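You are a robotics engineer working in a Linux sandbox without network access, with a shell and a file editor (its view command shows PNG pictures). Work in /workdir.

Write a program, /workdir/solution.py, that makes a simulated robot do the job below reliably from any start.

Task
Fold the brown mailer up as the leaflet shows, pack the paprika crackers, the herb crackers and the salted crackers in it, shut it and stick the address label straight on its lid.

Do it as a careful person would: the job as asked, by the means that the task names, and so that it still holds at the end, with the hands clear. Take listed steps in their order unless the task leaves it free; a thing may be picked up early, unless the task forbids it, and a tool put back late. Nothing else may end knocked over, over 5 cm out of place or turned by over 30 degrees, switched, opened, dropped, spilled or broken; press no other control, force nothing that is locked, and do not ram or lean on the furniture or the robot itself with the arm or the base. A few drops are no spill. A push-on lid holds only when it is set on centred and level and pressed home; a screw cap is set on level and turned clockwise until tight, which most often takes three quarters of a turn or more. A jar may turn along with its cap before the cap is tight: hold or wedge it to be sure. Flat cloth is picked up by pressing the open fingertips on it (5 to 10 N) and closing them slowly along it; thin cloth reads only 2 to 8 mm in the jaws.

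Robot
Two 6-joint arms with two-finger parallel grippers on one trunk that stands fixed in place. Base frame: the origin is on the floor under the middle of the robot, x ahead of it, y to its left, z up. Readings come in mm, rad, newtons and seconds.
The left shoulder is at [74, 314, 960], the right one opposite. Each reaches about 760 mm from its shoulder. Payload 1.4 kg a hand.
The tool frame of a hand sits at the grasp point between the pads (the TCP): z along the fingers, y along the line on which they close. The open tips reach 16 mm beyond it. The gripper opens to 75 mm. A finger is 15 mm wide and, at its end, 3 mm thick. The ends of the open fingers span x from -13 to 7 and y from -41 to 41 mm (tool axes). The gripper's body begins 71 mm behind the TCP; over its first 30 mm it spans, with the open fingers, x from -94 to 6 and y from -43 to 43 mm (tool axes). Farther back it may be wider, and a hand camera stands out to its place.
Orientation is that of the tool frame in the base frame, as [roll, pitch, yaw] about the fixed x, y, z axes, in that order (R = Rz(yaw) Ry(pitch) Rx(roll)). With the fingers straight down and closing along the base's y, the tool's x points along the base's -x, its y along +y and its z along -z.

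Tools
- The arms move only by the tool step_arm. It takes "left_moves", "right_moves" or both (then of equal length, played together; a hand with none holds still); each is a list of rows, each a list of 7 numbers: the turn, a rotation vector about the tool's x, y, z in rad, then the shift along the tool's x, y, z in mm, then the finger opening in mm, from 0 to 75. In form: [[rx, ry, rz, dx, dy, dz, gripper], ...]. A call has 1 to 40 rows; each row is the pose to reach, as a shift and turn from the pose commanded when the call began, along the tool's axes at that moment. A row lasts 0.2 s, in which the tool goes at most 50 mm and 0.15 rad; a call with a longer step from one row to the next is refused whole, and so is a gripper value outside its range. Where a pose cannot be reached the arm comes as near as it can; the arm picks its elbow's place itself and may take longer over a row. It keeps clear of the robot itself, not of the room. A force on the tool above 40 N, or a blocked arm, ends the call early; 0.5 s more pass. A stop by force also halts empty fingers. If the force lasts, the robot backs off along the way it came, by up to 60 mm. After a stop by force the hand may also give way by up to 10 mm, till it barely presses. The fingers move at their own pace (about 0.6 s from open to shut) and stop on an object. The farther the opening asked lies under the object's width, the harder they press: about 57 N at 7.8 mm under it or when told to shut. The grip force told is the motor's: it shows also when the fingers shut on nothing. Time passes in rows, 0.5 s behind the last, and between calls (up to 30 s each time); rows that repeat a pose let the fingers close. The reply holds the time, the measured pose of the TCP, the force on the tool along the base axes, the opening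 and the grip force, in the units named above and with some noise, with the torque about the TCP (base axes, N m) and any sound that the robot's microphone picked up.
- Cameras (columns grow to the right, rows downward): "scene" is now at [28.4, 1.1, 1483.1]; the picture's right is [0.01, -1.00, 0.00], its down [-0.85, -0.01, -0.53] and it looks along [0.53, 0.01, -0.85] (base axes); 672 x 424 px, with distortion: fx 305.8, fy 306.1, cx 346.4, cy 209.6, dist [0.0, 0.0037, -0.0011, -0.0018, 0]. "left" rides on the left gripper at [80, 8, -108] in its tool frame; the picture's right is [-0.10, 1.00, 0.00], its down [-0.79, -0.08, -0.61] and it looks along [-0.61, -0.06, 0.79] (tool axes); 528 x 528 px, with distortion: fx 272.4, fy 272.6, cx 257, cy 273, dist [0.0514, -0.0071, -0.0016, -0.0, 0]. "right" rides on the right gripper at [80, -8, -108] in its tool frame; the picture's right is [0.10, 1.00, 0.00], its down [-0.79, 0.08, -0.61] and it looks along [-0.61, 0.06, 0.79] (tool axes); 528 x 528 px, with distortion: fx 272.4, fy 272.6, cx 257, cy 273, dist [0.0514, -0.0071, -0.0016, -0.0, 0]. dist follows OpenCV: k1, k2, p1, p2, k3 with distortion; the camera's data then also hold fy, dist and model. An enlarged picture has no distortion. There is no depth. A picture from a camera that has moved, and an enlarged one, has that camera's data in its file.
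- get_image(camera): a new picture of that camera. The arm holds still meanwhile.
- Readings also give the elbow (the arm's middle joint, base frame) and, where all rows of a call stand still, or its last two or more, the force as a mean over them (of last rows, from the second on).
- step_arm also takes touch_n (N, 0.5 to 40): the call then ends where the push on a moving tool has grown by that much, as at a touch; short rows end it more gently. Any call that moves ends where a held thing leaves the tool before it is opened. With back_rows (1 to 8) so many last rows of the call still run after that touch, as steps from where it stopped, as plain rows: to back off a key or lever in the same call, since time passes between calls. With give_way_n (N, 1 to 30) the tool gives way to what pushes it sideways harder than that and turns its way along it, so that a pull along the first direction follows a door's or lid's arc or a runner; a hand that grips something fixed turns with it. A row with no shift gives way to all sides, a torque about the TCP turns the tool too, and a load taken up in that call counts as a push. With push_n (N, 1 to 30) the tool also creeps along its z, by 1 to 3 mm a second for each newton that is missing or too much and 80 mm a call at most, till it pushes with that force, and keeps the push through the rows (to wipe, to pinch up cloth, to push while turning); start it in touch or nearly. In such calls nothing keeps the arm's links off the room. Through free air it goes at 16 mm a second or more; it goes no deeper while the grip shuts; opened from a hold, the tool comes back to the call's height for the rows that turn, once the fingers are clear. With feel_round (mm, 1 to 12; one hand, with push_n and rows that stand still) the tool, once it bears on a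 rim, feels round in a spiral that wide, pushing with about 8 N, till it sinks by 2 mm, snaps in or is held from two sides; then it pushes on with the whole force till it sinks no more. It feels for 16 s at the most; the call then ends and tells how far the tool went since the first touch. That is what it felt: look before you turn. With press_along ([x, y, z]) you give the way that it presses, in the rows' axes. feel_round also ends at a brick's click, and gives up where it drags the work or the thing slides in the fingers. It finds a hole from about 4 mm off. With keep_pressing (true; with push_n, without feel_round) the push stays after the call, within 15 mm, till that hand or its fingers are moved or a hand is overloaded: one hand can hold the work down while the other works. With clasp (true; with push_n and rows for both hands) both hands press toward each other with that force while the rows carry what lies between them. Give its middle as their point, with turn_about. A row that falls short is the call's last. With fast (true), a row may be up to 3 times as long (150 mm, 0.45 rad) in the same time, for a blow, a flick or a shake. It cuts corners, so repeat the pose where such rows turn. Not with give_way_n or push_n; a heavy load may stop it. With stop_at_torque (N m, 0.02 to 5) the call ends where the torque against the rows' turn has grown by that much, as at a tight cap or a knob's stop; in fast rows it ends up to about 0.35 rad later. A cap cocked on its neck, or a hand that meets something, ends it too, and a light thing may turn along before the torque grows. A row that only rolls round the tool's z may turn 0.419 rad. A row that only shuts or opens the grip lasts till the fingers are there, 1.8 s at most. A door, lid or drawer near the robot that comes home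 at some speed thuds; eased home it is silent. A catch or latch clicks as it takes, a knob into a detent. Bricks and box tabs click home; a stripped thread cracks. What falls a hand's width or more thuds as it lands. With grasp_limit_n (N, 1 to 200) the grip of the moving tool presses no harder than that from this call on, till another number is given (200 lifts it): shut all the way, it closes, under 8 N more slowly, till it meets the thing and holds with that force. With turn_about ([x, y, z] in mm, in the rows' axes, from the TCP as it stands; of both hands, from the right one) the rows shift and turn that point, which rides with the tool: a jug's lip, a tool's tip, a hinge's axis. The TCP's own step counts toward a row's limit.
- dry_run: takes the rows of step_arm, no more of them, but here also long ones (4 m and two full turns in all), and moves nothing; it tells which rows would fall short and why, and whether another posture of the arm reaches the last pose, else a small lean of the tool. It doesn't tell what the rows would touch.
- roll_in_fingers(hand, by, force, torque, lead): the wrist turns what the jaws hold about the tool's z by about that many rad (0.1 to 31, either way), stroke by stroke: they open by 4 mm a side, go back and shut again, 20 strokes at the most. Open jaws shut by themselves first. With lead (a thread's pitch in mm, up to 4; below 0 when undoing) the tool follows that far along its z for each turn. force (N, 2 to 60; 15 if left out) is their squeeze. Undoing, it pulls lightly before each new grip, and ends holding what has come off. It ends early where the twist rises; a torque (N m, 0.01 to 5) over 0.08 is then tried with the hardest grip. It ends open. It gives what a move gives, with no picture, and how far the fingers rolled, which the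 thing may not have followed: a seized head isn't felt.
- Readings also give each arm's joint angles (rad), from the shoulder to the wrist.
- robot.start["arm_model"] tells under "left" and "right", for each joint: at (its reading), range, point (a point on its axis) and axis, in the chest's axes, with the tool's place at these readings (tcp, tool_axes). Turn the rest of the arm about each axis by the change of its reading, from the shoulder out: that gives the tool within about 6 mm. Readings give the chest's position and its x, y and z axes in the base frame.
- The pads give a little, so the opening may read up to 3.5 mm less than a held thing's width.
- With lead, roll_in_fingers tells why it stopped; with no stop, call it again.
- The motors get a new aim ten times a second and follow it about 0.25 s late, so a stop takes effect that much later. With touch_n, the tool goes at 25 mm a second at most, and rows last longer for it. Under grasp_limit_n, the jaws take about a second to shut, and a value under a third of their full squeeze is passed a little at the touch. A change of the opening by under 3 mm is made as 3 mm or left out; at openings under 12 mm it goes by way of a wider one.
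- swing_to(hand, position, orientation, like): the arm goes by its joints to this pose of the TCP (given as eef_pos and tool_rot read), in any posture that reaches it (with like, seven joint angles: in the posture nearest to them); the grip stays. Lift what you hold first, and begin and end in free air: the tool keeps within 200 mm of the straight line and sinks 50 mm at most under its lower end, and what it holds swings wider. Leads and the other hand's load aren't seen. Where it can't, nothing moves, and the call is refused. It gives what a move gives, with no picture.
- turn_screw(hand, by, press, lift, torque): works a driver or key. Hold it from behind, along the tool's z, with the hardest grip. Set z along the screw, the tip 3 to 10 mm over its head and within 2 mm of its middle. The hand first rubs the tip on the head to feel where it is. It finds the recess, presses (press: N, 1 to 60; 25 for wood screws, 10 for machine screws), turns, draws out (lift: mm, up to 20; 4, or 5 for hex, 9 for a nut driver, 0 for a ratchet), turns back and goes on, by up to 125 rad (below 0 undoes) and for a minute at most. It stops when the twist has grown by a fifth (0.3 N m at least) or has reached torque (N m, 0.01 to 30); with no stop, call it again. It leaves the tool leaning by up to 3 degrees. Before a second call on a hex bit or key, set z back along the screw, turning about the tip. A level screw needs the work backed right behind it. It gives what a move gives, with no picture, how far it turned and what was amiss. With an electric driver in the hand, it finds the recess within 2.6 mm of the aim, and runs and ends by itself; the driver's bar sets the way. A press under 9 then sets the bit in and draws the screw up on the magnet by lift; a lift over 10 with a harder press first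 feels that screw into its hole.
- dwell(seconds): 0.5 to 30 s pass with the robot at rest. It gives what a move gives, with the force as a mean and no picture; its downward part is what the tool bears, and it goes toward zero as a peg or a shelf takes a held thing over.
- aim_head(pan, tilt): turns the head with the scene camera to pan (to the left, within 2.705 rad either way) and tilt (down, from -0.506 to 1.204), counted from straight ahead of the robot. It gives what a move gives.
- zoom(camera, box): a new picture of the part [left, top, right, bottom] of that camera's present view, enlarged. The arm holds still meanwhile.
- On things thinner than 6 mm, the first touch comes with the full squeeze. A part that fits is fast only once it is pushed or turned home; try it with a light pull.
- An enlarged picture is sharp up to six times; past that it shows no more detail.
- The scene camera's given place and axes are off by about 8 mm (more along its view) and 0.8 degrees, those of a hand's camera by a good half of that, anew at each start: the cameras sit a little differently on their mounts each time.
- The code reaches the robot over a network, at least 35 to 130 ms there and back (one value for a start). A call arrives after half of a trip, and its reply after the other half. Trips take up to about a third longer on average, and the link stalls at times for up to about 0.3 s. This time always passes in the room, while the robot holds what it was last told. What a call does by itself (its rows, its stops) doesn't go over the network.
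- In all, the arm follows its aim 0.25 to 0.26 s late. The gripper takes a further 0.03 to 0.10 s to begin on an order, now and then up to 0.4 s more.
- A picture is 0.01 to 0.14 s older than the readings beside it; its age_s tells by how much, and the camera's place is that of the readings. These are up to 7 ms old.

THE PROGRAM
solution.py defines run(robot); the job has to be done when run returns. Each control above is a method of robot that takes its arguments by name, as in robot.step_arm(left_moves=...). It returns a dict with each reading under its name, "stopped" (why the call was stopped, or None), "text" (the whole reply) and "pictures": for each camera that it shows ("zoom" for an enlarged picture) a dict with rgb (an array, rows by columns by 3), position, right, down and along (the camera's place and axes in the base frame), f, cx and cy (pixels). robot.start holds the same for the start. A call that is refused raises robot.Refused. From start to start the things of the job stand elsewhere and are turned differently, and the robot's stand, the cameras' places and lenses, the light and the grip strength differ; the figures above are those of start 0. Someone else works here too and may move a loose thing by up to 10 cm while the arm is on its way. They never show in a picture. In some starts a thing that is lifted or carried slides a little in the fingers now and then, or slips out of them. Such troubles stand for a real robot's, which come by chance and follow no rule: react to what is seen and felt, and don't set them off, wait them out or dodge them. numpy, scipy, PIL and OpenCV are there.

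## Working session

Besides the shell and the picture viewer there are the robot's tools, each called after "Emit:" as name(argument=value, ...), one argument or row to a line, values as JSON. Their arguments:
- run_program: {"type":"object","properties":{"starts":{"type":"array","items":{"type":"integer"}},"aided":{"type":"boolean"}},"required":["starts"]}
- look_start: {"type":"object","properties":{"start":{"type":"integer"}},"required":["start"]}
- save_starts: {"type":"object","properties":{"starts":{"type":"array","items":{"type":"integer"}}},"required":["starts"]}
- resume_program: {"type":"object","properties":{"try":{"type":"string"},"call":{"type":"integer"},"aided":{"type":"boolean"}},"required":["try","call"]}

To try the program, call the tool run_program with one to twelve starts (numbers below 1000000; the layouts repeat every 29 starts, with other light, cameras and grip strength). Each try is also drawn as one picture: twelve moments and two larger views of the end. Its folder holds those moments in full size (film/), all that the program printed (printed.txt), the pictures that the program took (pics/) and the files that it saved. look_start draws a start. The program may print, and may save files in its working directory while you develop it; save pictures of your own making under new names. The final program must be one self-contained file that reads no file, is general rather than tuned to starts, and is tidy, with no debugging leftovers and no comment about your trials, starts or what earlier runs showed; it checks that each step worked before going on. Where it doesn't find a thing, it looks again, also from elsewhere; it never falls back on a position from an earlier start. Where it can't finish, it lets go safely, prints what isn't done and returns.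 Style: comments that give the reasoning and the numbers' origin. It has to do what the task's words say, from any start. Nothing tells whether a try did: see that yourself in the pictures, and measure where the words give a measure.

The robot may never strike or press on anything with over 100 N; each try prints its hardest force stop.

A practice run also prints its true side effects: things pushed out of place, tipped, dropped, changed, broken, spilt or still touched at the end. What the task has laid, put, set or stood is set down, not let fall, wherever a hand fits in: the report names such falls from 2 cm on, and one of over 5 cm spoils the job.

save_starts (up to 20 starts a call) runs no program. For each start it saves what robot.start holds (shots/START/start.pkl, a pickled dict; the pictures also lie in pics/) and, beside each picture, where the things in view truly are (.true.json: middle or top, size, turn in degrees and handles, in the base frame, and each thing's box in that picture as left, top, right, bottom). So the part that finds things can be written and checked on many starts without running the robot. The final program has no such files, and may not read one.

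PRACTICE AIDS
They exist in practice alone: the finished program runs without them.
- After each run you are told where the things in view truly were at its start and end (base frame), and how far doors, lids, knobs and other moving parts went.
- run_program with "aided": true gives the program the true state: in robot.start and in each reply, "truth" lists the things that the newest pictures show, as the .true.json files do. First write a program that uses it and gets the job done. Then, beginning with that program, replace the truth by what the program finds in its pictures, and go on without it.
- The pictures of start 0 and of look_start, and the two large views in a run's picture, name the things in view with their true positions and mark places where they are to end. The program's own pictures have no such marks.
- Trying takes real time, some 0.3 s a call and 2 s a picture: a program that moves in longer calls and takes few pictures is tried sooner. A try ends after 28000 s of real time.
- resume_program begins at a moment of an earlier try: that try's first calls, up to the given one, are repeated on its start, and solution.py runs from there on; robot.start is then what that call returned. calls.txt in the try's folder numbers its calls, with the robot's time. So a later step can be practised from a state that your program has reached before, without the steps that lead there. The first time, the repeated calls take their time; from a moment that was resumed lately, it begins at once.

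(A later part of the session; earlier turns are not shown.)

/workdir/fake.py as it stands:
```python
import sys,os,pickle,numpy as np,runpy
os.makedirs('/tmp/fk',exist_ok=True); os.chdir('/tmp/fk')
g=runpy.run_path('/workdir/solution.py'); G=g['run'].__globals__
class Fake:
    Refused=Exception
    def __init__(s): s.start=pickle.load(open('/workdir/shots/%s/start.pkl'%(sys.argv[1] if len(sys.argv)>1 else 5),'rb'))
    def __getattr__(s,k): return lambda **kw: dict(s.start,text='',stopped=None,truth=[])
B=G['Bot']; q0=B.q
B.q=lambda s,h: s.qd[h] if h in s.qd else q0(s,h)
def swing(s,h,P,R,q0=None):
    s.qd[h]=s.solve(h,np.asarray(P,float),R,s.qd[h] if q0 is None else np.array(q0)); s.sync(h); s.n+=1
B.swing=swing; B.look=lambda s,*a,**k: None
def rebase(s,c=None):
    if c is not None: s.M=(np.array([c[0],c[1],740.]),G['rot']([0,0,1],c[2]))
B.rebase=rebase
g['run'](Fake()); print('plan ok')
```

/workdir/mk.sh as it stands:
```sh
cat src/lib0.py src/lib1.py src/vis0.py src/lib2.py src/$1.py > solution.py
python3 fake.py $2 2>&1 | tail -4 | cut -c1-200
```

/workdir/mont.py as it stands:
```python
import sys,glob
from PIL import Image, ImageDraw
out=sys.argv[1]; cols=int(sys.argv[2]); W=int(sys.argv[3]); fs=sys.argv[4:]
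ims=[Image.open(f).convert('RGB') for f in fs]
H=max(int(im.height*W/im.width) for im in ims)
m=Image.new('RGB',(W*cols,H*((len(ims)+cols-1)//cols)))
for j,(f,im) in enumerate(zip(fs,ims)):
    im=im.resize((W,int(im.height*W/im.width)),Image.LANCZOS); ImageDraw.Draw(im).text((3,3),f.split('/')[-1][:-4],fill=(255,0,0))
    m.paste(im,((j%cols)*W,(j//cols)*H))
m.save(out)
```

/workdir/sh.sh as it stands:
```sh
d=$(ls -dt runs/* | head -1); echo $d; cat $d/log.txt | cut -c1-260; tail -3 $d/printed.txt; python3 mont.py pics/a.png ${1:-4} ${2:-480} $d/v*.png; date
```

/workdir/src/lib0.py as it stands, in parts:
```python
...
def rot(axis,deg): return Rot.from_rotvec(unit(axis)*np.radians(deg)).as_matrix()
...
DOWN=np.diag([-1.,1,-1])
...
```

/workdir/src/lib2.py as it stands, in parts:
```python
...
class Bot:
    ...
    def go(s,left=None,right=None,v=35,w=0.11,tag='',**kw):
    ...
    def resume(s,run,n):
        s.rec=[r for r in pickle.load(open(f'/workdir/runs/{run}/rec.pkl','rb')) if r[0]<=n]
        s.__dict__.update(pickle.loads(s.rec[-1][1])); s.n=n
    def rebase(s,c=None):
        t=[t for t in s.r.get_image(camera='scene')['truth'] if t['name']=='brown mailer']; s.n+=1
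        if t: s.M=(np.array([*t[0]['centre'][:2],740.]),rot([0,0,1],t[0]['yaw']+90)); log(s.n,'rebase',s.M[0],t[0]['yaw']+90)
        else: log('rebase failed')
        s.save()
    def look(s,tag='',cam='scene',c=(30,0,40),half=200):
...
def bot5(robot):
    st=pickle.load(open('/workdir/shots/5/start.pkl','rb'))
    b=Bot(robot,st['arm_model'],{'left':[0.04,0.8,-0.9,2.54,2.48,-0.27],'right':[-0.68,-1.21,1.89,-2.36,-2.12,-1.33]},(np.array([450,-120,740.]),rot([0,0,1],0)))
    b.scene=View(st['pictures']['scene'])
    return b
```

Emit:
resume_program(
  try="020_start5",
  call=42,
  aided=true,
)

```text
start 5: the program ran to its end; ended at 79 s after 22 calls; force stops 0; side effects: mailer is still touched; picture: runs/021_start5/film.png
truly, at the start (base frame, mm): brown mailer middle [450.0, -120.0, 741.0], turned -90.0 degrees; paprika crackers middle [415.0, 313.0, 753.0], turned -174.0 degrees; brown mailer inside top [454.0, -120.0, 743.0], turned -90.0 degrees; herb crackers middle [419.0, 238.0, 753.0], turned 179.0 degrees; salted crackers middle [422.0, 163.0, 753.0], turned -175.0 degrees; address label middle [442.0, -450.0, 815.0], turned -90.0 degrees; brown mailer right front ear middle [366.0, -240.0, 741.0], turned to -0.0 degrees (shut 90.0, open 0.0); brown mailer front wall middle [365.0, -120.0, 741.0], turned to 0.0 degrees (shut 90.0, open 0.0); brown mailer right outer wall middle [450.0, -248.0, 741.0], turned to -0.0 degrees (shut 90.0, open 0.0); brown mailer right wall top middle [450.0, -280.0, 741.0], turned to 0.0 degrees (shut 90.0, open 0.0); brown mailer right inner wall middle [450.0, -312.0, 741.0], turned to 0.0 degrees (shut 90.0, open 0.0); brown mailer left front ear middle [366.0, 0.0, 741.0], turned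 to -0.0 degrees (shut 90.0, open 0.0); brown mailer right back ear middle [534.0, -240.0, 741.0], turned to 0.0 degrees (shut 90.0, open 0.0); brown mailer back wall middle [536.0, -120.0, 741.0], turned to -0.0 degrees (shut 90.0, open 0.0); brown mailer left outer wall middle [450.0, 8.0, 741.0], turned to -0.0 degrees (shut 90.0, open 0.0); brown mailer left wall top middle [450.0, 40.0, 741.0], turned to 0.0 degrees (shut 90.0, open 0.0)
truly, at the end (base frame, mm): brown mailer middle [363.0, -120.0, 741.0], turned -89.0 degrees; paprika crackers middle [415.0, 313.0, 753.0], turned -175.0 degrees; brown mailer inside top [367.0, -120.0, 743.0], turned -89.0 degrees; herb crackers middle [419.0, 238.0, 753.0], turned 178.0 degrees; salted crackers middle [422.0, 163.0, 753.0], turned -176.0 degrees; address label middle [442.0, -450.0, 815.0], turned -90.0 degrees; brown mailer left outer wall middle [361.0, 8.0, 742.0], turned to 0.0 degrees (shut 90.0, open 0.0); brown mailer left back ear middle [445.0, 1.0, 742.0], turned to 0.0 degrees (shut 90.0, open 0.0); brown mailer left wall top middle [361.0, 40.0, 742.0], turned to 0.0 degrees (shut 90.0, open 0.0); brown mailer back wall middle [448.0, -118.0, 741.0], turned to 0.0 degrees (shut 90.0, open 0.0); brown mailer left front ear middle [277.0, -1.0, 742.0], turned to 0.0 degrees (shut 90.0, open 0.0); brown mailer left inner wall middle [360.0, 72.0, 742.0], turned to 0.0 degrees (shut 90.0, open 0.0); brown mailer front wall middle [277.0, -121.0, 742.0], turned to 1.3 degrees (shut 90.0, open 0.0); brown mailer right inner wall middle [365.0, -311.0, 742.0], turned to 0.9 degrees (shut 90.0, open 0.0); brown mailer right wall top middle [365.0, -279.0, 742.0], turned to 0.7 degrees (shut 90.0, open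 0.0); brown mailer left lid wing middle [532.0, -9.0, 742.0], turned to 0.0 degrees (shut 90.0, open 0.0)
truly, parts that move: brown mailer right front ear turns from 90 (shut) to 0 (open) degrees: -0 at the start, -0 to -0 on the way, 0 at the end; brown mailer front wall turns from 90 (shut) to 0 (open) degrees: 0 at the start, -0.1 to 2.7 on the way, 1.3 at the end; brown mailer right outer wall turns from 90 (shut) to 0 (open) degrees: -0 at the start, -0 to 5.1 on the way, -0 at the end; brown mailer right wall top turns from 90 (shut) to 0 (open) degrees: 0 at the start, 0 to 2.9 on the way, 0.7 at the end; brown mailer right inner wall turns from 90 (shut) to 0 (open) degrees: 0 at the start, 0 to 2.5 on the way, 0.9 at the end; brown mailer left front ear turns from 90 (shut) to 0 (open) degrees: -0 at the start, -0 to -0 on the way, 0 at the end; brown mailer right back ear turns from 90 (shut) to 0 (open) degrees: 0 at the start, 0 to 0 on the way, 0 at the end; brown mailer back wall turns from 90 (shut) to 0 (open) degrees: -0 at the start, -0 to -0 on the way, 0 at the end
```

```bash
cd /workdir; bash sh.sh 5 340
```

```text
runs/021_start5
43 rebase [ 363. -120.  740.] 1.0
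44  t=57.3 r at [  -2.6 -215.5   12.1] err [-2.6 -0.2 -0.4] F [-1.4  0.2  0.8] g 30.0
45  t=59.3 r at [  -3.5 -199.5    4.7] err [-3.4  4.8  0.2] F [-0.7 -2.2  0.2] g 30.2
46    LOOK push box [0. 0. 1.] yaw -89.0 tilt 0
47  t=60.9 r at [  -3.4 -199.9   12.2] err [-3.4  5.  -0.4] F [-0.7 -1.7 -0.1] g 30.2
48    LOOK up4 box [0. 0. 1.] yaw -89.0 tilt 0 fw=1 riw=1 row=2 rwt=1
49  t=62.5 r at [  -3.5 -198.9   23. ] err [-3.5  5.4  0.9] F [-0.6 -2.  -0.5] g 30.2
50    LOOK up8 box [0. 0. 1.] yaw -89.0 tilt 0 fw=1 riw=2 row=5 rwt=3
51  t=64.1 r at [  -5.  -189.5   37.7] err [-5.  13.   1.8] F [-0.3  0.5 -0.6] g 30.0
52    LOOK up14 box [0. 0. 1.] yaw -89.0 tilt 0 fw=1 riw=1 rwt=1
53  t=66.0 r at [  -3.1 -185.9   63.8] err [-3.1 10.3  3.5] F [-1.   0.2  0. ] g 30.0
54    LOOK up25 box [0. 0. 1.] yaw -89.0 tilt 0 fw=1 riw=1 rwt=1
55  t=67.6 r at [  -5.1 -177.1   80. ] err [-5.1  8.6  1.4] F [ 1.3 -0.5  0.1] g 30.0
56    LOOK up35 box [0. 0. 1.] yaw -89.0 tilt 0 fw=1 riw=1 rwt=1
57  t=69.0 r at [  -3.5 -165.7   96.3] err [-3.5  6.3  1.4] F [ 0.1 -0.3  0. ] g 30.0
58    LOOK up45 box [0. 0. 1.] yaw -89.0 tilt 0 fw=1 riw=1 rwt=1
59  t=70.5 r at [  -0.1 -142.9  116.1] err [-0.1  4.   1.9] F [ 1.8 -1.1 -0.6] g 30.0
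60    LOOK up60 box [0. 0. 1.] yaw -89.0 tilt 0 fw=1 riw=1 rwt=1
61  t=73.1 r at [  -0.5 -208.1  118.9] err [-0.5  1.9 -1.1] F [-0.1 -0.9 -0.6] g 30.0
62    LOOK free box [0. 0. 1.] yaw -89.0 tilt 0 fw=1 riw=1 rwt=1
64    LOOK free box [0. 0. 1.] yaw -89.0 tilt 0 fw=1 riw=1 rwt=1
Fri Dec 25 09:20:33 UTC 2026
```

View /workdir/pics/a.png

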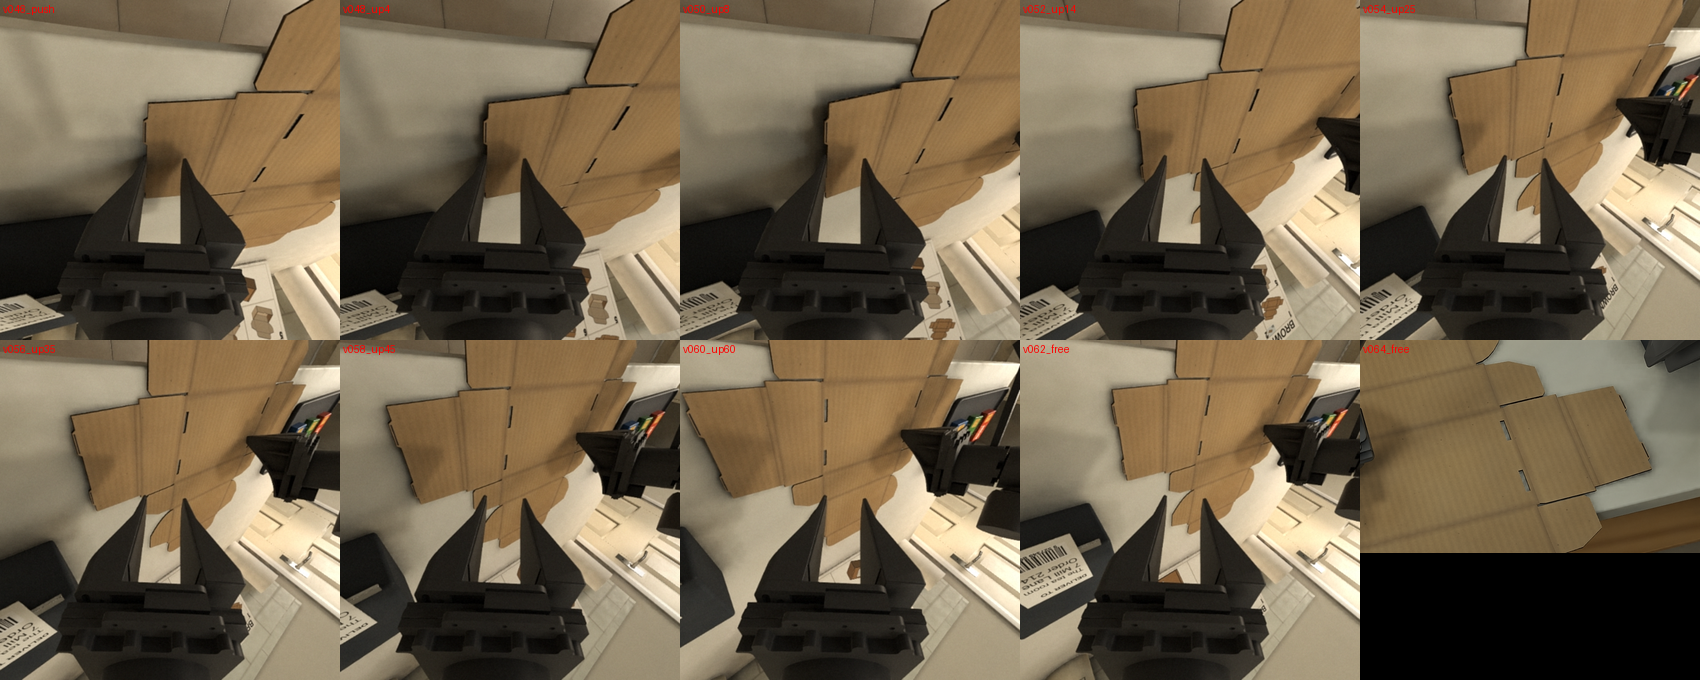

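```bash
cd /workdir; cat > src/e6.py <<'EOF'
def run(robot):
    b=bot5(robot); b.resume('020_start5',42); b.rebase((363,-120,1))
    X=-90
    def ear(a,r,tilt,g,lat=0):
        c,s=np.cos(np.radians(a)),np.sin(np.radians(a))
        return (np.array([X,-94.8-r*c+lat*s,1.4+r*s+lat*c]),rot([1,0,0],tilt)@DOWN,g)
    b.go(right=[([-100,-200,60],rot([1,0,0],30)@DOWN,40),ear(0,80,60,40,20),ear(0,70,60,40,5)])
    b.go(right=[ear(0,25,60,40,5)],v=10)
    b.look('in',cam='right')
    for a in (20,45,70,90,110,130):
        b.go(right=[ear(a,25,max(90-a,-30) if a>30 else 60,8)],v=6,w=0.08)
        b.look('at%d'%a,cam='right')
        b.go(right=[ear(a,25,max(90-a,-30) if a>30 else 60,70,0)]*2,v=6)
        b.look('rel%d'%a,cam='right')
    b.go(right=[ear(90,100,0,70)],v=10)
    b.look('free',cam='right')
    b.r.dwell(seconds=10); b.n+=1
    b.look('free',cam='right')
EOF
bash mk.sh e6
```

```text
plan ok
```

Emit:
resume_program(
  try="020_start5",
  call=42,
  aided=true,
)

```text
start 5: the program ran to its end; ended at 96 s after 32 calls; force stops 0; side effects: mailer is still touched; picture: runs/022_start5/film.png
truly, at the start (base frame, mm): brown mailer middle [450.0, -120.0, 741.0], turned -90.0 degrees; paprika crackers middle [415.0, 313.0, 753.0], turned -174.0 degrees; brown mailer inside top [454.0, -120.0, 743.0], turned -90.0 degrees; herb crackers middle [419.0, 238.0, 753.0], turned 179.0 degrees; salted crackers middle [422.0, 163.0, 753.0], turned -175.0 degrees; address label middle [442.0, -450.0, 815.0], turned -90.0 degrees; brown mailer right front ear middle [366.0, -240.0, 741.0], turned to -0.0 degrees (shut 90.0, open 0.0); brown mailer front wall middle [365.0, -120.0, 741.0], turned to 0.0 degrees (shut 90.0, open 0.0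); brown mailer right outer wall middle [450.0, -248.0, 741.0], turned to -0.0 degrees (shut 90.0, open 0.0); brown mailer right wall top middle [450.0, -280.0, 741.0], turned to 0.0 degrees (shut 90.0, open 0.0); brown mailer right inner wall middle [450.0, -312.0, 741.0], turned to 0.0 degrees (shut 90.0, open 0.0); brown mailer left front ear middle [366.0, 0.0, 741.0], turned to -0.0 degrees (shut 90.0, open 0.0); brown mailer right back ear middle [534.0, -240.0, 741.0], turned to 0.0 degrees (shut 90.0, open 0.0); brown mailer back wall middle [536.0, -120.0, 741.0], turned to -0.0 degrees (shut 90.0, open 0.0); brown mailer left outer wall middle [450.0, 8.0, 741.0], turned to -0.0 degrees (shut 90.0, open 0.0); brown mailer left wall top middle [450.0, 40.0, 741.0], turned to 0.0 degrees (shut 90.0, open 0.0)
truly, at the end (base frame, mm): brown mailer middle [363.0, -118.0, 742.0], turned -90.0 degrees; brown mailer inside top [367.0, -118.0, 743.0], turned -90.0 degrees; herb crackers middle [419.0, 238.0, 753.0], turned 178.0 degrees; salted crackers middle [422.0, 163.0, 753.0], turned -176.0 degrees; address label middle [442.0, -450.0, 815.0], turned -90.0 degrees; brown mailer left outer wall middle [363.0, 10.0, 742.0], turned to 0.1 degrees (shut 90.0, open 0.0); brown mailer left back ear middle [447.0, 2.0, 742.0], turned to 0.1 degrees (shut 90.0, open 0.0); brown mailer left wall top middle [363.0, 42.0, 742.0], turned to 0.0 degrees (shut 90.0, open 0.0); brown mailer right front ear middle [279.0, -227.0, 762.0], turned to 54.6 degrees (shut 90.0, open 0.0); brown mailer back wall middle [449.0, -118.0, 742.0], turned to -0.0 degrees (shut 90.0, open 0.0); brown mailer left front ear middle [279.0, 2.0, 742.0], turned to 0.1 degrees (shut 90.0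, open 0.0); brown mailer left inner wall middle [363.0, 74.0, 742.0], turned to 0.0 degrees (shut 90.0, open 0.0); brown mailer front wall middle [278.0, -118.0, 741.0], turned to -0.0 degrees (shut 90.0, open 0.0); brown mailer right outer wall middle [363.0, -245.0, 742.0], turned to 0.0 degrees (shut 90.0, open 0.0); brown mailer left lid wing middle [533.0, -10.0, 742.0], turned to 0.0 degrees (shut 90.0, open 0.0); brown mailer right wall top middle [363.0, -278.0, 742.0], turned to 0.0 degrees (shut 90.0, open 0.0)
truly, parts that move: brown mailer right front ear turns from 90 (shut) to 0 (open) degrees: -0 at the start, -0 to 103 on the way, 54.6 at the end; brown mailer front wall turns from 90 (shut) to 0 (open) degrees: 0 at the start, -0.1 to 1.3 on the way, -0 at the end; brown mailer right outer wall turns from 90 (shut) to 0 (open) degrees: -0 at the start, -0 to 0.1 on the way, 0 at the end; brown mailer right wall top turns from 90 (shut) to 0 (open) degrees: 0 at the start, 0 to 0 on the way, 0 at the end; brown mailer right inner wall turns from 90 (shut) to 0 (open) degrees: 0 at the start, 0 to 0 on the way, 0 at the end; brown mailer left front ear turns from 90 (shut) to 0 (open) degrees: -0 at the start, -0 to 0.1 on the way, 0.1 at the end; brown mailer right back ear turns from 90 (shut) to 0 (open) degrees: 0 at the start, 0 to 0 on the way, 0 at the end; brown mailer back wall turns from 90 (shut) to 0 (open) degrees: -0 at the start, -0 to -0 on the way, -0 at the end
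```

```bash
cd /workdir; bash sh.sh 5 300
```

```text
runs/022_start5
43 rebase [ 363. -120.  740.] 1.0
44  t=57.7 r at [ -91.9 -168.5   20.5] err [-1.9 -3.7 14.1] F [-1.1 -6.3  7.8] g 39.6 the right forearm leant on something, up to 10 N
45  t=59.3 r at [ -93.9 -124.2   19.5] err [-3.9 -4.4 13.1] F [ -1.1 -10.    7.5] g 39.6
46    LOOK in box [0. 0. 1.] yaw -89.0 tilt 0 rfe=3
47  t=61.0 r at [ -93.3 -119.    12.1] err [-3.3 -0.7  2.2] F [-0.6 -1.5 -0.4] g 7.7
48    LOOK at20 box [-1.  1.  1.] yaw -89.0 tilt 0 rfe=18
49  t=63.2 r at [ -91.4 -109.6   33.4] err [-1.4  8.7 23.4] F [ 0.1 -2.5  6.6] g 69.2
50    LOOK rel20 box [-1.  1.  1.] yaw -89.0 tilt 0 rfe=10
51  t=65.0 r at [ -93.4 -113.7   17.3] err [-3.4 -1.3 -1.8] F [ 0.8 -0.9 -2. ] g 8.1
52    LOOK at45 box [-1.  1.  1.] yaw -89.0 tilt 0 rfe=35
53  t=67.0 r at [ -93.2 -109.4   24.1] err [-3.2  3.1  5. ] F [ 0.6 -1.2  1.3] g 69.5
54    LOOK rel45 box [-1.  1.  1.] yaw -89.0 tilt 0 rfe=14
55  t=69.2 r at [ -92.4 -106.2   25.1] err [-2.4 -2.9  0.2] F [ 2.  -1.5  0.1] g 7.5
56    LOOK at70 box [-1.  2.  1.] yaw -90.0 tilt 0 rfe=60
57  t=71.0 r at [ -92.9 -104.9   25.1] err [-2.9 -1.6  0.2] F [ 1.1 -0.  -0.5] g 69.8
58    LOOK rel70 box [-1.  2.  1.] yaw -90.0 tilt 0 rfe=28
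59  t=73.0 r at [-91.  -98.5  27.1] err [-1.  -3.7  0.7] F [-0.  -1.8  2.2] g 7.8
60    LOOK at90 box [-1.  2.  1.] yaw -90.0 tilt 0 rfe=79
61  t=74.9 r at [-89.9 -97.4  26.7] err [ 0.1 -2.6  0.3] F [-0.2 -0.7  1. ] g 69.4
62    LOOK rel90 box [-1.  2.  1.] yaw -90.0 tilt 0 rfe=41
63  t=76.9 r at [-90.5 -89.3  25.6] err [-0.5 -3.1  0.7] F [-0.8 -0.8  0.5] g 8.3
64    LOOK at110 box [0. 1. 1.] yaw -89.0 tilt 0 rfe=103
65  t=78.6 r at [-90.4 -88.4  25.3] err [-0.4 -2.1  0.4] F [-0.4 -1.5 -0.3] g 69.9
66    LOOK rel110 box [0. 1. 1.] yaw -89.0 tilt 0 rfe=67
67  t=80.6 r at [-91.5 -90.2  30.2] err [ -1.5 -11.5   9.6] F [-1.  -0.4  0.8] g 7.4 right hand out of reach, approached as far as the arm can: row 1 (row 1: the arm would meet the other arm; short by 4.0 mm and 0.052 rad) stopped in row 2 (right hand): the he
68    LOOK at130 box [0. 2. 2.] yaw -90.0 tilt 0 rfe=101
69  t=82.3 r at [-91.5 -90.4  30.2] err [ -1.5 -11.7   9.6] F [-1.1 -0.3  0.3] g 69.9 right hand out of reach, approached as far as the arm can: row 1 (row 1: the arm would meet the other arm; short by 7.0 mm and 0.052 rad)
70    LOOK rel130 box [0. 2. 2.] yaw -90.0 tilt 0 rfe=60
71  t=84.9 r at [-89.4 -93.6 101.5] err [0.6 1.2 0.1] F [ 0.2  0.4 -1.4] g 69.9
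72    LOOK free box [0. 2. 2.] yaw -90.0 tilt 0 rfe=55
74    LOOK free box [0. 2. 2.] yaw -90.0 tilt 0 rfe=55
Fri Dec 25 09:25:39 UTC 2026
```

View /workdir/pics/a.png

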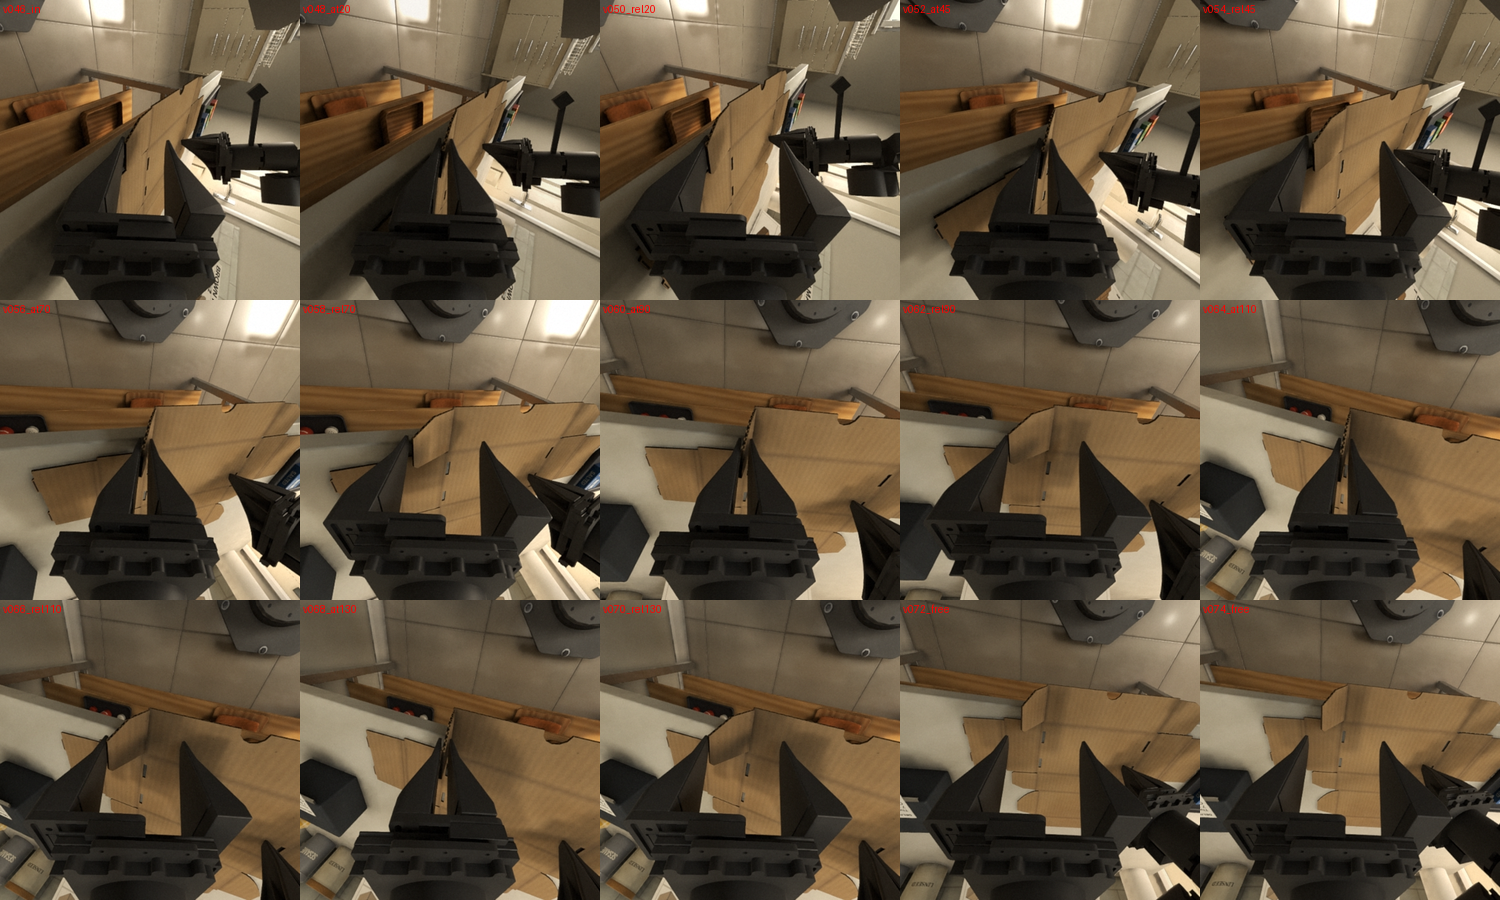

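```bash
cd /workdir; cat > src/e6.py <<'EOF'
def run(robot):
    b=bot5(robot); b.resume('022_start5',74); b.rebase((363,-118,0))
    def wall(a,r,y,n=0):
        c,s=np.cos(np.radians(a)),np.sin(np.radians(a))
        return np.array([-56.5-r*c+n*s,y,1.4+r*s+n*c])
    R=lambda t: rot([0,1,0],-t)@rot([1,0,0],12)@DOWN
    b.go(right=[(wall(0,35,-106,80),R(15),60),(wall(0,35,-106,22),R(15),60)],v=15)
    b.go(right=[(wall(0,35,-100,22),R(15),0)]*4,v=15)
    b.look('grip',cam='right')
    for a in (10,25,45,65):
        b.go(right=[(wall(a,35,-100,22),R(15-a*.5),0)],v=5,w=0.06)
        b.look('at%d'%a,cam='right')
    b.go(right=[(wall(65,35,-100,22),None,60)]*4)
    b.go(right=[(wall(65,35,-100,22)+[0,-20,70],R(0),60)])
    b.look('free',cam='right')
EOF
bash mk.sh e6
```

```text
plan ok
```

Emit:
resume_program(
  try="022_start5",
  call=74,
  aided=true,
)

```text
start 5: the program ran to its end; ended at 109 s after 15 calls; force stops 0; side effects: mailer is still touched; picture: runs/023_start5/film.png
truly, at the start (base frame, mm): brown mailer middle [450.0, -120.0, 741.0], turned -90.0 degrees; paprika crackers middle [415.0, 313.0, 753.0], turned -174.0 degrees; brown mailer inside top [454.0, -120.0, 743.0], turned -90.0 degrees; herb crackers middle [419.0, 238.0, 753.0], turned 179.0 degrees; salted crackers middle [422.0, 163.0, 753.0], turned -175.0 degrees; address label middle [442.0, -450.0, 815.0], turned -90.0 degrees; brown mailer right front ear middle [366.0, -240.0, 741.0], turned to -0.0 degrees (shut 90.0, open 0.0); brown mailer front wall middle [365.0, -120.0, 741.0], turned to 0.0 degrees (shut 90.0, open 0.0); brown mailer right outer wall middle [450.0, -248.0, 741.0], turned to -0.0 degrees (shut 90.0, open 0.0); brown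 mailer right wall top middle [450.0, -280.0, 741.0], turned to 0.0 degrees (shut 90.0, open 0.0); brown mailer right inner wall middle [450.0, -312.0, 741.0], turned to 0.0 degrees (shut 90.0, open 0.0); brown mailer left front ear middle [366.0, 0.0, 741.0], turned to -0.0 degrees (shut 90.0, open 0.0); brown mailer right back ear middle [534.0, -240.0, 741.0], turned to 0.0 degrees (shut 90.0, open 0.0); brown mailer back wall middle [536.0, -120.0, 741.0], turned to -0.0 degrees (shut 90.0, open 0.0); brown mailer left outer wall middle [450.0, 8.0, 741.0], turned to -0.0 degrees (shut 90.0, open 0.0); brown mailer left wall top middle [450.0, 40.0, 741.0], turned to 0.0 degrees (shut 90.0, open 0.0)
truly, at the end (base frame, mm): brown mailer middle [364.0, -117.0, 741.0], turned -88.0 degrees; brown mailer inside top [368.0, -117.0, 743.0], turned -88.0 degrees; herb crackers middle [419.0, 238.0, 753.0], turned 178.0 degrees; salted crackers middle [422.0, 163.0, 753.0], turned -176.0 degrees; address label middle [442.0, -450.0, 815.0], turned -90.0 degrees; brown mailer left outer wall middle [359.0, 10.0, 742.0], turned to 0.2 degrees (shut 90.0, open 0.0); brown mailer left back ear middle [444.0, 6.0, 742.0], turned to 0.2 degrees (shut 90.0, open 0.0); brown mailer left wall top middle [358.0, 42.0, 742.0], turned to 0.0 degrees (shut 90.0, open 0.0); brown mailer right front ear middle [290.0, -230.0, 768.0], turned to 54.6 degrees (shut 90.0, open 0.0); brown mailer back wall middle [450.0, -114.0, 741.0], turned to 0.0 degrees (shut 90.0, open 0.0); brown mailer left front ear middle [276.0, -1.0, 748.0], turned to 0.3 degrees (shut 90.0, open 0.0); brown mailer left inner wall middle [357.0, 74.0, 742.0], turned to 0.0 degrees (shut 90.0, open 0.0);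 brown mailer front wall middle [280.0, -121.0, 748.0], turned to 13.4 degrees (shut 90.0, open 0.0); brown mailer right outer wall middle [369.0, -245.0, 742.0], turned to 0.1 degrees (shut 90.0, open 0.0); brown mailer right wall top middle [370.0, -277.0, 742.0], turned to 0.0 degrees (shut 90.0, open 0.0); brown mailer right inner wall middle [371.0, -309.0, 742.0], turned to -0.0 degrees (shut 90.0, open 0.0)
truly, parts that move: brown mailer right front ear turns from 90 (shut) to 0 (open) degrees: -0 at the start, -0 to 103 on the way, 54.6 at the end; brown mailer front wall turns from 90 (shut) to 0 (open) degrees: 0 at the start, -1.3 to 34.8 on the way, 13.4 at the end; brown mailer right outer wall turns from 90 (shut) to 0 (open) degrees: -0 at the start, -0 to 0.1 on the way, 0.1 at the end; brown mailer right wall top turns from 90 (shut) to 0 (open) degrees: 0 at the start, 0 to 0 on the way, 0 at the end; brown mailer right inner wall turns from 90 (shut) to 0 (open) degrees: 0 at the start, 0 to 0 on the way, -0 at the end; brown mailer left front ear turns from 90 (shut) to 0 (open) degrees: -0 at the start, -0 to 0.3 on the way, 0.3 at the end; brown mailer right back ear turns from 90 (shut) to 0 (open) degrees: 0 at the start, 0 to 0 on the way, 0 at the end; brown mailer back wall turns from 90 (shut) to 0 (open) degrees: -0 at the start, -0 to 0.2 on the way, 0 at the end
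```

```bash
cd /workdir; bash sh.sh 6 280
```

```text
runs/023_start5
75 rebase [ 363. -118.  740.] 0.0
76  t=98.2 r at [ -92.  -106.1   27.3] err [-0.5 -0.1  3.9] F [ 0.1 -0.1  0. ] g 59.9 right hand out of reach, approached as far as the arm can: row 8 (row 8: the arm would meet the robot's body; short by 5.0 mm and 0.0 rad)
77  t=99.5 r at [ -88.3 -103.8   29.7] err [ 3.2 -3.8  6.3] F [-1.8 -1.   6.4] g 2.2 right hand out of reach, approached as far as the arm can: row 1 (row 1: the arm would meet the robot's body; short by 9.0 mm and 0.017 rad)
78    LOOK grip box [1. 0. 2.] yaw -88.0 tilt 0 fw=-1 rfe=77
79  t=100.9 r at [ -85.6 -102.3   32.8] err [ 1.6 -2.3  3.6] F [-3.9 -4.  14.6] g 2.1
80    LOOK at10 box [1. 1. 2.] yaw -88.0 tilt 0 fw=4 rfe=79
81  t=102.4 r at [ -80.1 -101.8   37.8] err [-1.2 -1.8  1.6] F [-2.  -0.4  7.8] g 2.1
82    LOOK at25 box [1. 1. 1.] yaw -88.0 tilt 0 fw=12 rfe=79
83  t=103.9 r at [ -71.9 -101.8   43.2] err [-6.2 -1.8  1.5] F [-1.4 -0.8  4.7] g 2.1
84    LOOK at45 box [1. 1. 1.] yaw -88.0 tilt 0 fw=23 rfe=78
85  t=105.3 r at [ -62.8 -101.9   47.8] err [-11.4  -1.9   5.4] F [-1.9 -0.4  5.8] g 2.1
86    LOOK at65 box [1. 1. 1.] yaw -88.0 tilt 0 fw=35 rfe=78
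87  t=107.8 r at [ -63.3 -102.2   48.8] err [-11.9  -2.2   6.4] F [-0.3  0.   0. ] g 59.7
88  t=109.0 r at [ -54.9 -118.8  106.1] err [-3.5  1.2 -6.3] F [1.2 0.1 0. ] g 59.7
89    LOOK free box [1. 1. 1.] yaw -88.0 tilt 0 fw=13 rfe=55
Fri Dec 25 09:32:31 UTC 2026
```

View /workdir/pics/a.png

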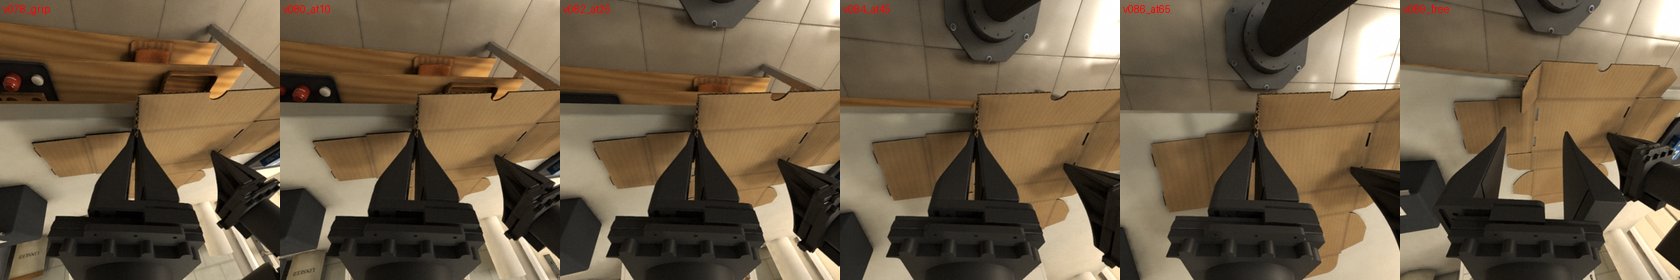

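```bash
cd /workdir; cat > src/e6.py <<'EOF'
def run(robot):
    b=bot5(robot); b.resume('023_start5',89); b.rebase((364,-117,2))
    def wall(a,r,y,n=0):
        c,s=np.cos(np.radians(a)),np.sin(np.radians(a))
        return np.array([-56.5-r*c+n*s,y,1.4+r*s+n*c])
    RL=rot([1,0,0],-12)@rot([0,1,0],-18)@DOWN
    H=np.array([25,130,3.])
    b.go(left=[([20,72,3],),([20,72,20],),(H+[0,0,20],RL,0)])
    b.go(left=[(H,RL,0),(H,RL,0,[0,0,-12])],v=6)
    R=lambda t: rot([0,1,0],-t)@rot([1,0,0],12)@DOWN
    b.go(right=[(wall(13,35,-106,80),R(15),60),(wall(13,35,-106,25),R(15),60)],v=15)
    b.go(right=[(wall(13,35,-100,25),R(15),0)]*4,v=15)
    b.go(right=[(wall(a,35,-100,25),R(28-a),0) for a in (25,40,55,65)],v=5,w=0.06)
    b.look('at',cam='right')
    b.go(right=[(None,None,60)]*4)
    b.go(right=[(wall(65,35,-100,22)+[0,-20,70],R(0),60)])
    b.look('free',cam='right')
    Y=-70; R=rot([1,0,0],15)@rot([0,1,0],-12)@rot([0,0,1],90)@DOWN
    b.go(right=[([-118,Y,70],R,0),([-118,Y,10],R,0),([-100,Y,10],R,0)],v=20)
    for x,z in ((-85,25),(-70,38),(-55,42),(-40,42),(-30,35),(-22,22),(-15,12),(-12,3)):
        b.go(right=[([x,Y,z],R,0)],v=6)
        b.look('at',cam='right')
    b.go(right=[([-20,Y,30],R,0),([-40,Y,70],R,0)],v=10)
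    b.look('free',cam='right')
EOF
bash mk.sh e6
```

```text
plan ok
```

Emit:
resume_program(
  try="023_start5",
  call=89,
  aided=true,
)

```text
start 5: the program ran to its end; ended at 144 s after 29 calls; force stops 0; side effects: mailer left side is still touched; picture: runs/024_start5/film.png
truly, at the start (base frame, mm): brown mailer middle [450.0, -120.0, 741.0], turned -90.0 degrees; paprika crackers middle [415.0, 313.0, 753.0], turned -174.0 degrees; brown mailer inside top [454.0, -120.0, 743.0], turned -90.0 degrees; herb crackers middle [419.0, 238.0, 753.0], turned 179.0 degrees; salted crackers middle [422.0, 163.0, 753.0], turned -175.0 degrees; address label middle [442.0, -450.0, 815.0], turned -90.0 degrees; brown mailer right front ear middle [366.0, -240.0, 741.0], turned to -0.0 degrees (shut 90.0, open 0.0); brown mailer front wall middle [365.0, -120.0, 741.0], turned to 0.0 degrees (shut 90.0, open 0.0); brown mailer right outer wall middle [450.0, -248.0, 741.0], turned to -0.0 degrees (shut 90.0, open 0.0); brown mailer right wall top middle [450.0, -280.0, 741.0], turned to 0.0 degrees (shut 90.0, open 0.0); brown mailer right inner wall middle [450.0, -312.0, 741.0], turned to 0.0 degrees (shut 90.0, open 0.0); brown mailer left front ear middle [366.0, 0.0, 741.0], turned to -0.0 degrees (shut 90.0, open 0.0); brown mailer right back ear middle [534.0, -240.0, 741.0], turned to 0.0 degrees (shut 90.0, open 0.0); brown mailer back wall middle [536.0, -120.0, 741.0], turned to -0.0 degrees (shut 90.0, open 0.0); brown mailer left outer wall middle [450.0, 8.0, 741.0], turned to -0.0 degrees (shut 90.0, open 0.0); brown mailer left wall top middle [450.0, 40.0, 741.0], turned to 0.0 degrees (shut 90.0, open 0.0)
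truly, at the end (base frame, mm): brown mailer middle [379.0, -119.0, 741.0], turned -79.0 degrees; paprika crackers middle [415.0, 313.0, 753.0], turned -175.0 degrees; brown mailer inside top [383.0, -119.0, 743.0], turned -79.0 degrees; herb crackers middle [418.0, 238.0, 753.0], turned 178.0 degrees; salted crackers middle [422.0, 163.0, 753.0], turned -176.0 degrees; address label middle [442.0, -450.0, 815.0], turned -90.0 degrees; brown mailer left outer wall middle [355.0, 6.0, 741.0], turned to -0.0 degrees (shut 90.0, open 0.0); brown mailer left wall top middle [349.0, 38.0, 742.0], turned to 0.2 degrees (shut 90.0, open 0.0); brown mailer left back ear middle [440.0, 14.0, 742.0], turned to 0.3 degrees (shut 90.0, open 0.0); brown mailer right front ear middle [329.0, -240.0, 773.0], turned to 54.4 degrees (shut 90.0, open 0.0); brown mailer left inner wall middle [344.0, 69.0, 742.0], turned to 0.1 degrees (shut 90.0, open 0.0); brown mailer front wall middle [298.0, -134.0, 755.0], turned to 28.6 degrees (shut 90.0, open 0.0); brown mailer left front ear middle [277.0, -16.0, 755.0], turned to 0.3 degrees (shut 90.0, open 0.0); brown mailer right outer wall middle [402.0, -245.0, 742.0], turned to 0.0 degrees (shut 90.0, open 0.0); brown mailer back wall middle [463.0, -104.0, 741.0], turned to 0.0 degrees (shut 90.0, open 0.0); brown mailer left lid wing middle [526.0, 18.0, 742.0], turned to 0.3 degrees (shut 90.0, open 0.0)
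truly, parts that move: brown mailer right front ear turns from 90 (shut) to 0 (open) degrees: -0 at the start, -0 to 79.9 on the way, 54.4 at the end; brown mailer front wall turns from 90 (shut) to 0 (open) degrees: 0 at the start, -1.3 to 61.6 on the way, 28.6 at the end; brown mailer right outer wall turns from 90 (shut) to 0 (open) degrees: -0 at the start, -0 to 0.1 on the way, 0 at the end; brown mailer right wall top turns from 90 (shut) to 0 (open) degrees: 0 at the start, 0 to 0 on the way, -0 at the end; brown mailer right inner wall turns from 90 (shut) to 0 (open) degrees: 0 at the start, 0 to 0 on the way, -0 at the end; brown mailer left front ear turns from 90 (shut) to 0 (open) degrees: -0 at the start, -0 to 0.3 on the way, 0.3 at the end; brown mailer right back ear turns from 90 (shut) to 0 (open) degrees: 0 at the start, 0 to 0 on the way, 0 at the end; brown mailer back wall turns from 90 (shut) to 0 (open) degrees: -0 at the start, -0 to 0.2 on the way, 0 at the end
```

```bash
cd /workdir; bash sh.sh 6 280
```

```text
runs/024_start5
90 rebase [ 364. -117.  740.] 2.0
91  t=110.8 l at [ 48.3 102.7  61.7] err [ 23.3 -27.3  38.7] F [-0.1 -1.1 -0.7] g 0.0
92  t=112.8 l at [ 23.6 125.2   3.7] err [-1.3 -4.8  0.7] F [ 0.7 -1.2  1.1] g 0.0
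93  t=114.8 r at [ -93.5 -105.8   25.9] err [-8.5  0.2 -7.7] F [-0.  -1.1  0.6] g 59.7
94  t=116.2 r at [ -85.4 -102.9   26.3] err [-0.4 -2.9 -7.4] F [ 0.6 -0.4  0. ] g 2.2
95  t=120.3 r at [ -48.  -102.5   49. ] err [ 0.7 -2.5  5.3] F [ 1.5 -1.7  4.4] g 2.2
96    LOOK at box [ 3.  -1.1  1. ] yaw -84.0 tilt 0 fw=62 rfe=77
97  t=122.4 r at [ -53.7 -102.6   38.1] err [-5.  -2.6 -5.6] F [-0.1 -0.8  0.1] g 59.5
98  t=124.2 r at [ -55.  -118.8  105.8] err [-3.6  1.2 -6.7] F [1.1 0.9 0.5] g 59.5
99    LOOK free box [ 3.9 -2.1  1. ] yaw -84.0 tilt 0 rfe=55
100  t=128.9 r at [-108.8  -71.1    3.7] err [-8.8 -1.1 -6.3] F [-0.6 -0.5  0.2] g 0.0
101  t=130.3 r at [-95.7 -72.3  18.2] err [-10.7  -2.3  -6.8] F [-0.5 -0.3 -1.1] g 0.0
102    LOOK at box [ 7.9 -2.3  2. ] yaw -82.0 tilt 0 fw=29 rfe=54
103  t=132.0 r at [-76.8 -70.5  33.2] err [-6.8 -0.5 -4.8] F [-0.4 -0.5 -1.1] g 0.0
104    LOOK at box [14.9 -2.5  1. ] yaw -79.0 tilt 0 fw=29 rfe=54
105  t=133.5 r at [-61.6 -69.7  35.1] err [-6.6  0.3 -6.9] F [-0.5  0.8 -1.4] g 0.0
106    LOOK at box [14.9 -2.5  1. ] yaw -79.0 tilt 0 fw=29 rfe=54
107  t=135.0 r at [-47.8 -70.8  33.8] err [-7.8 -0.8 -8.2] F [-0.  -0.1  0.3] g 0.0
108    LOOK at box [14.9 -2.5  1. ] yaw -79.0 tilt 0 fw=29 rfe=54
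109  t=136.6 r at [-37.8 -70.4  26.9] err [-7.8 -0.4 -8.1] F [-1.  -0.5  0.4] g 0.0
110    LOOK at box [14.9 -2.5  1. ] yaw -79.0 tilt 0 fw=29 rfe=54
111  t=138.2 r at [-30.4 -70.6  14. ] err [-8.4 -0.6 -8. ] F [-0.6  0.1 -0.1] g 0.0
112    LOOK at box [14.9 -2.5  1. ] yaw -79.0 tilt 0 fw=29 rfe=54
113  t=139.7 r at [-23.  -70.5   4. ] err [-8.  -0.5 -7.9] F [-0.1  0.9  1.2] g 0.0
114    LOOK at box [14.9 -2.5  1. ] yaw -79.0 tilt 0 fw=29 rfe=54
115  t=140.9 r at [-22.1 -70.2   2.8] err [-10.1  -0.2  -0.2] F [-4.6 -1.7 12.7] g 0.0
116    LOOK at box [14.9 -2.5  1. ] yaw -79.0 tilt 0 fw=29 rfe=54
117  t=143.5 r at [-46.2 -70.4  63.7] err [-6.2 -0.4 -6.3] F [ 1.7 -0.9 -1. ] g 0.0
118    LOOK free box [14.9 -2.5  1. ] yaw -79.0 tilt 0 fw=29 rfe=54
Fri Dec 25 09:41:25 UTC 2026
```

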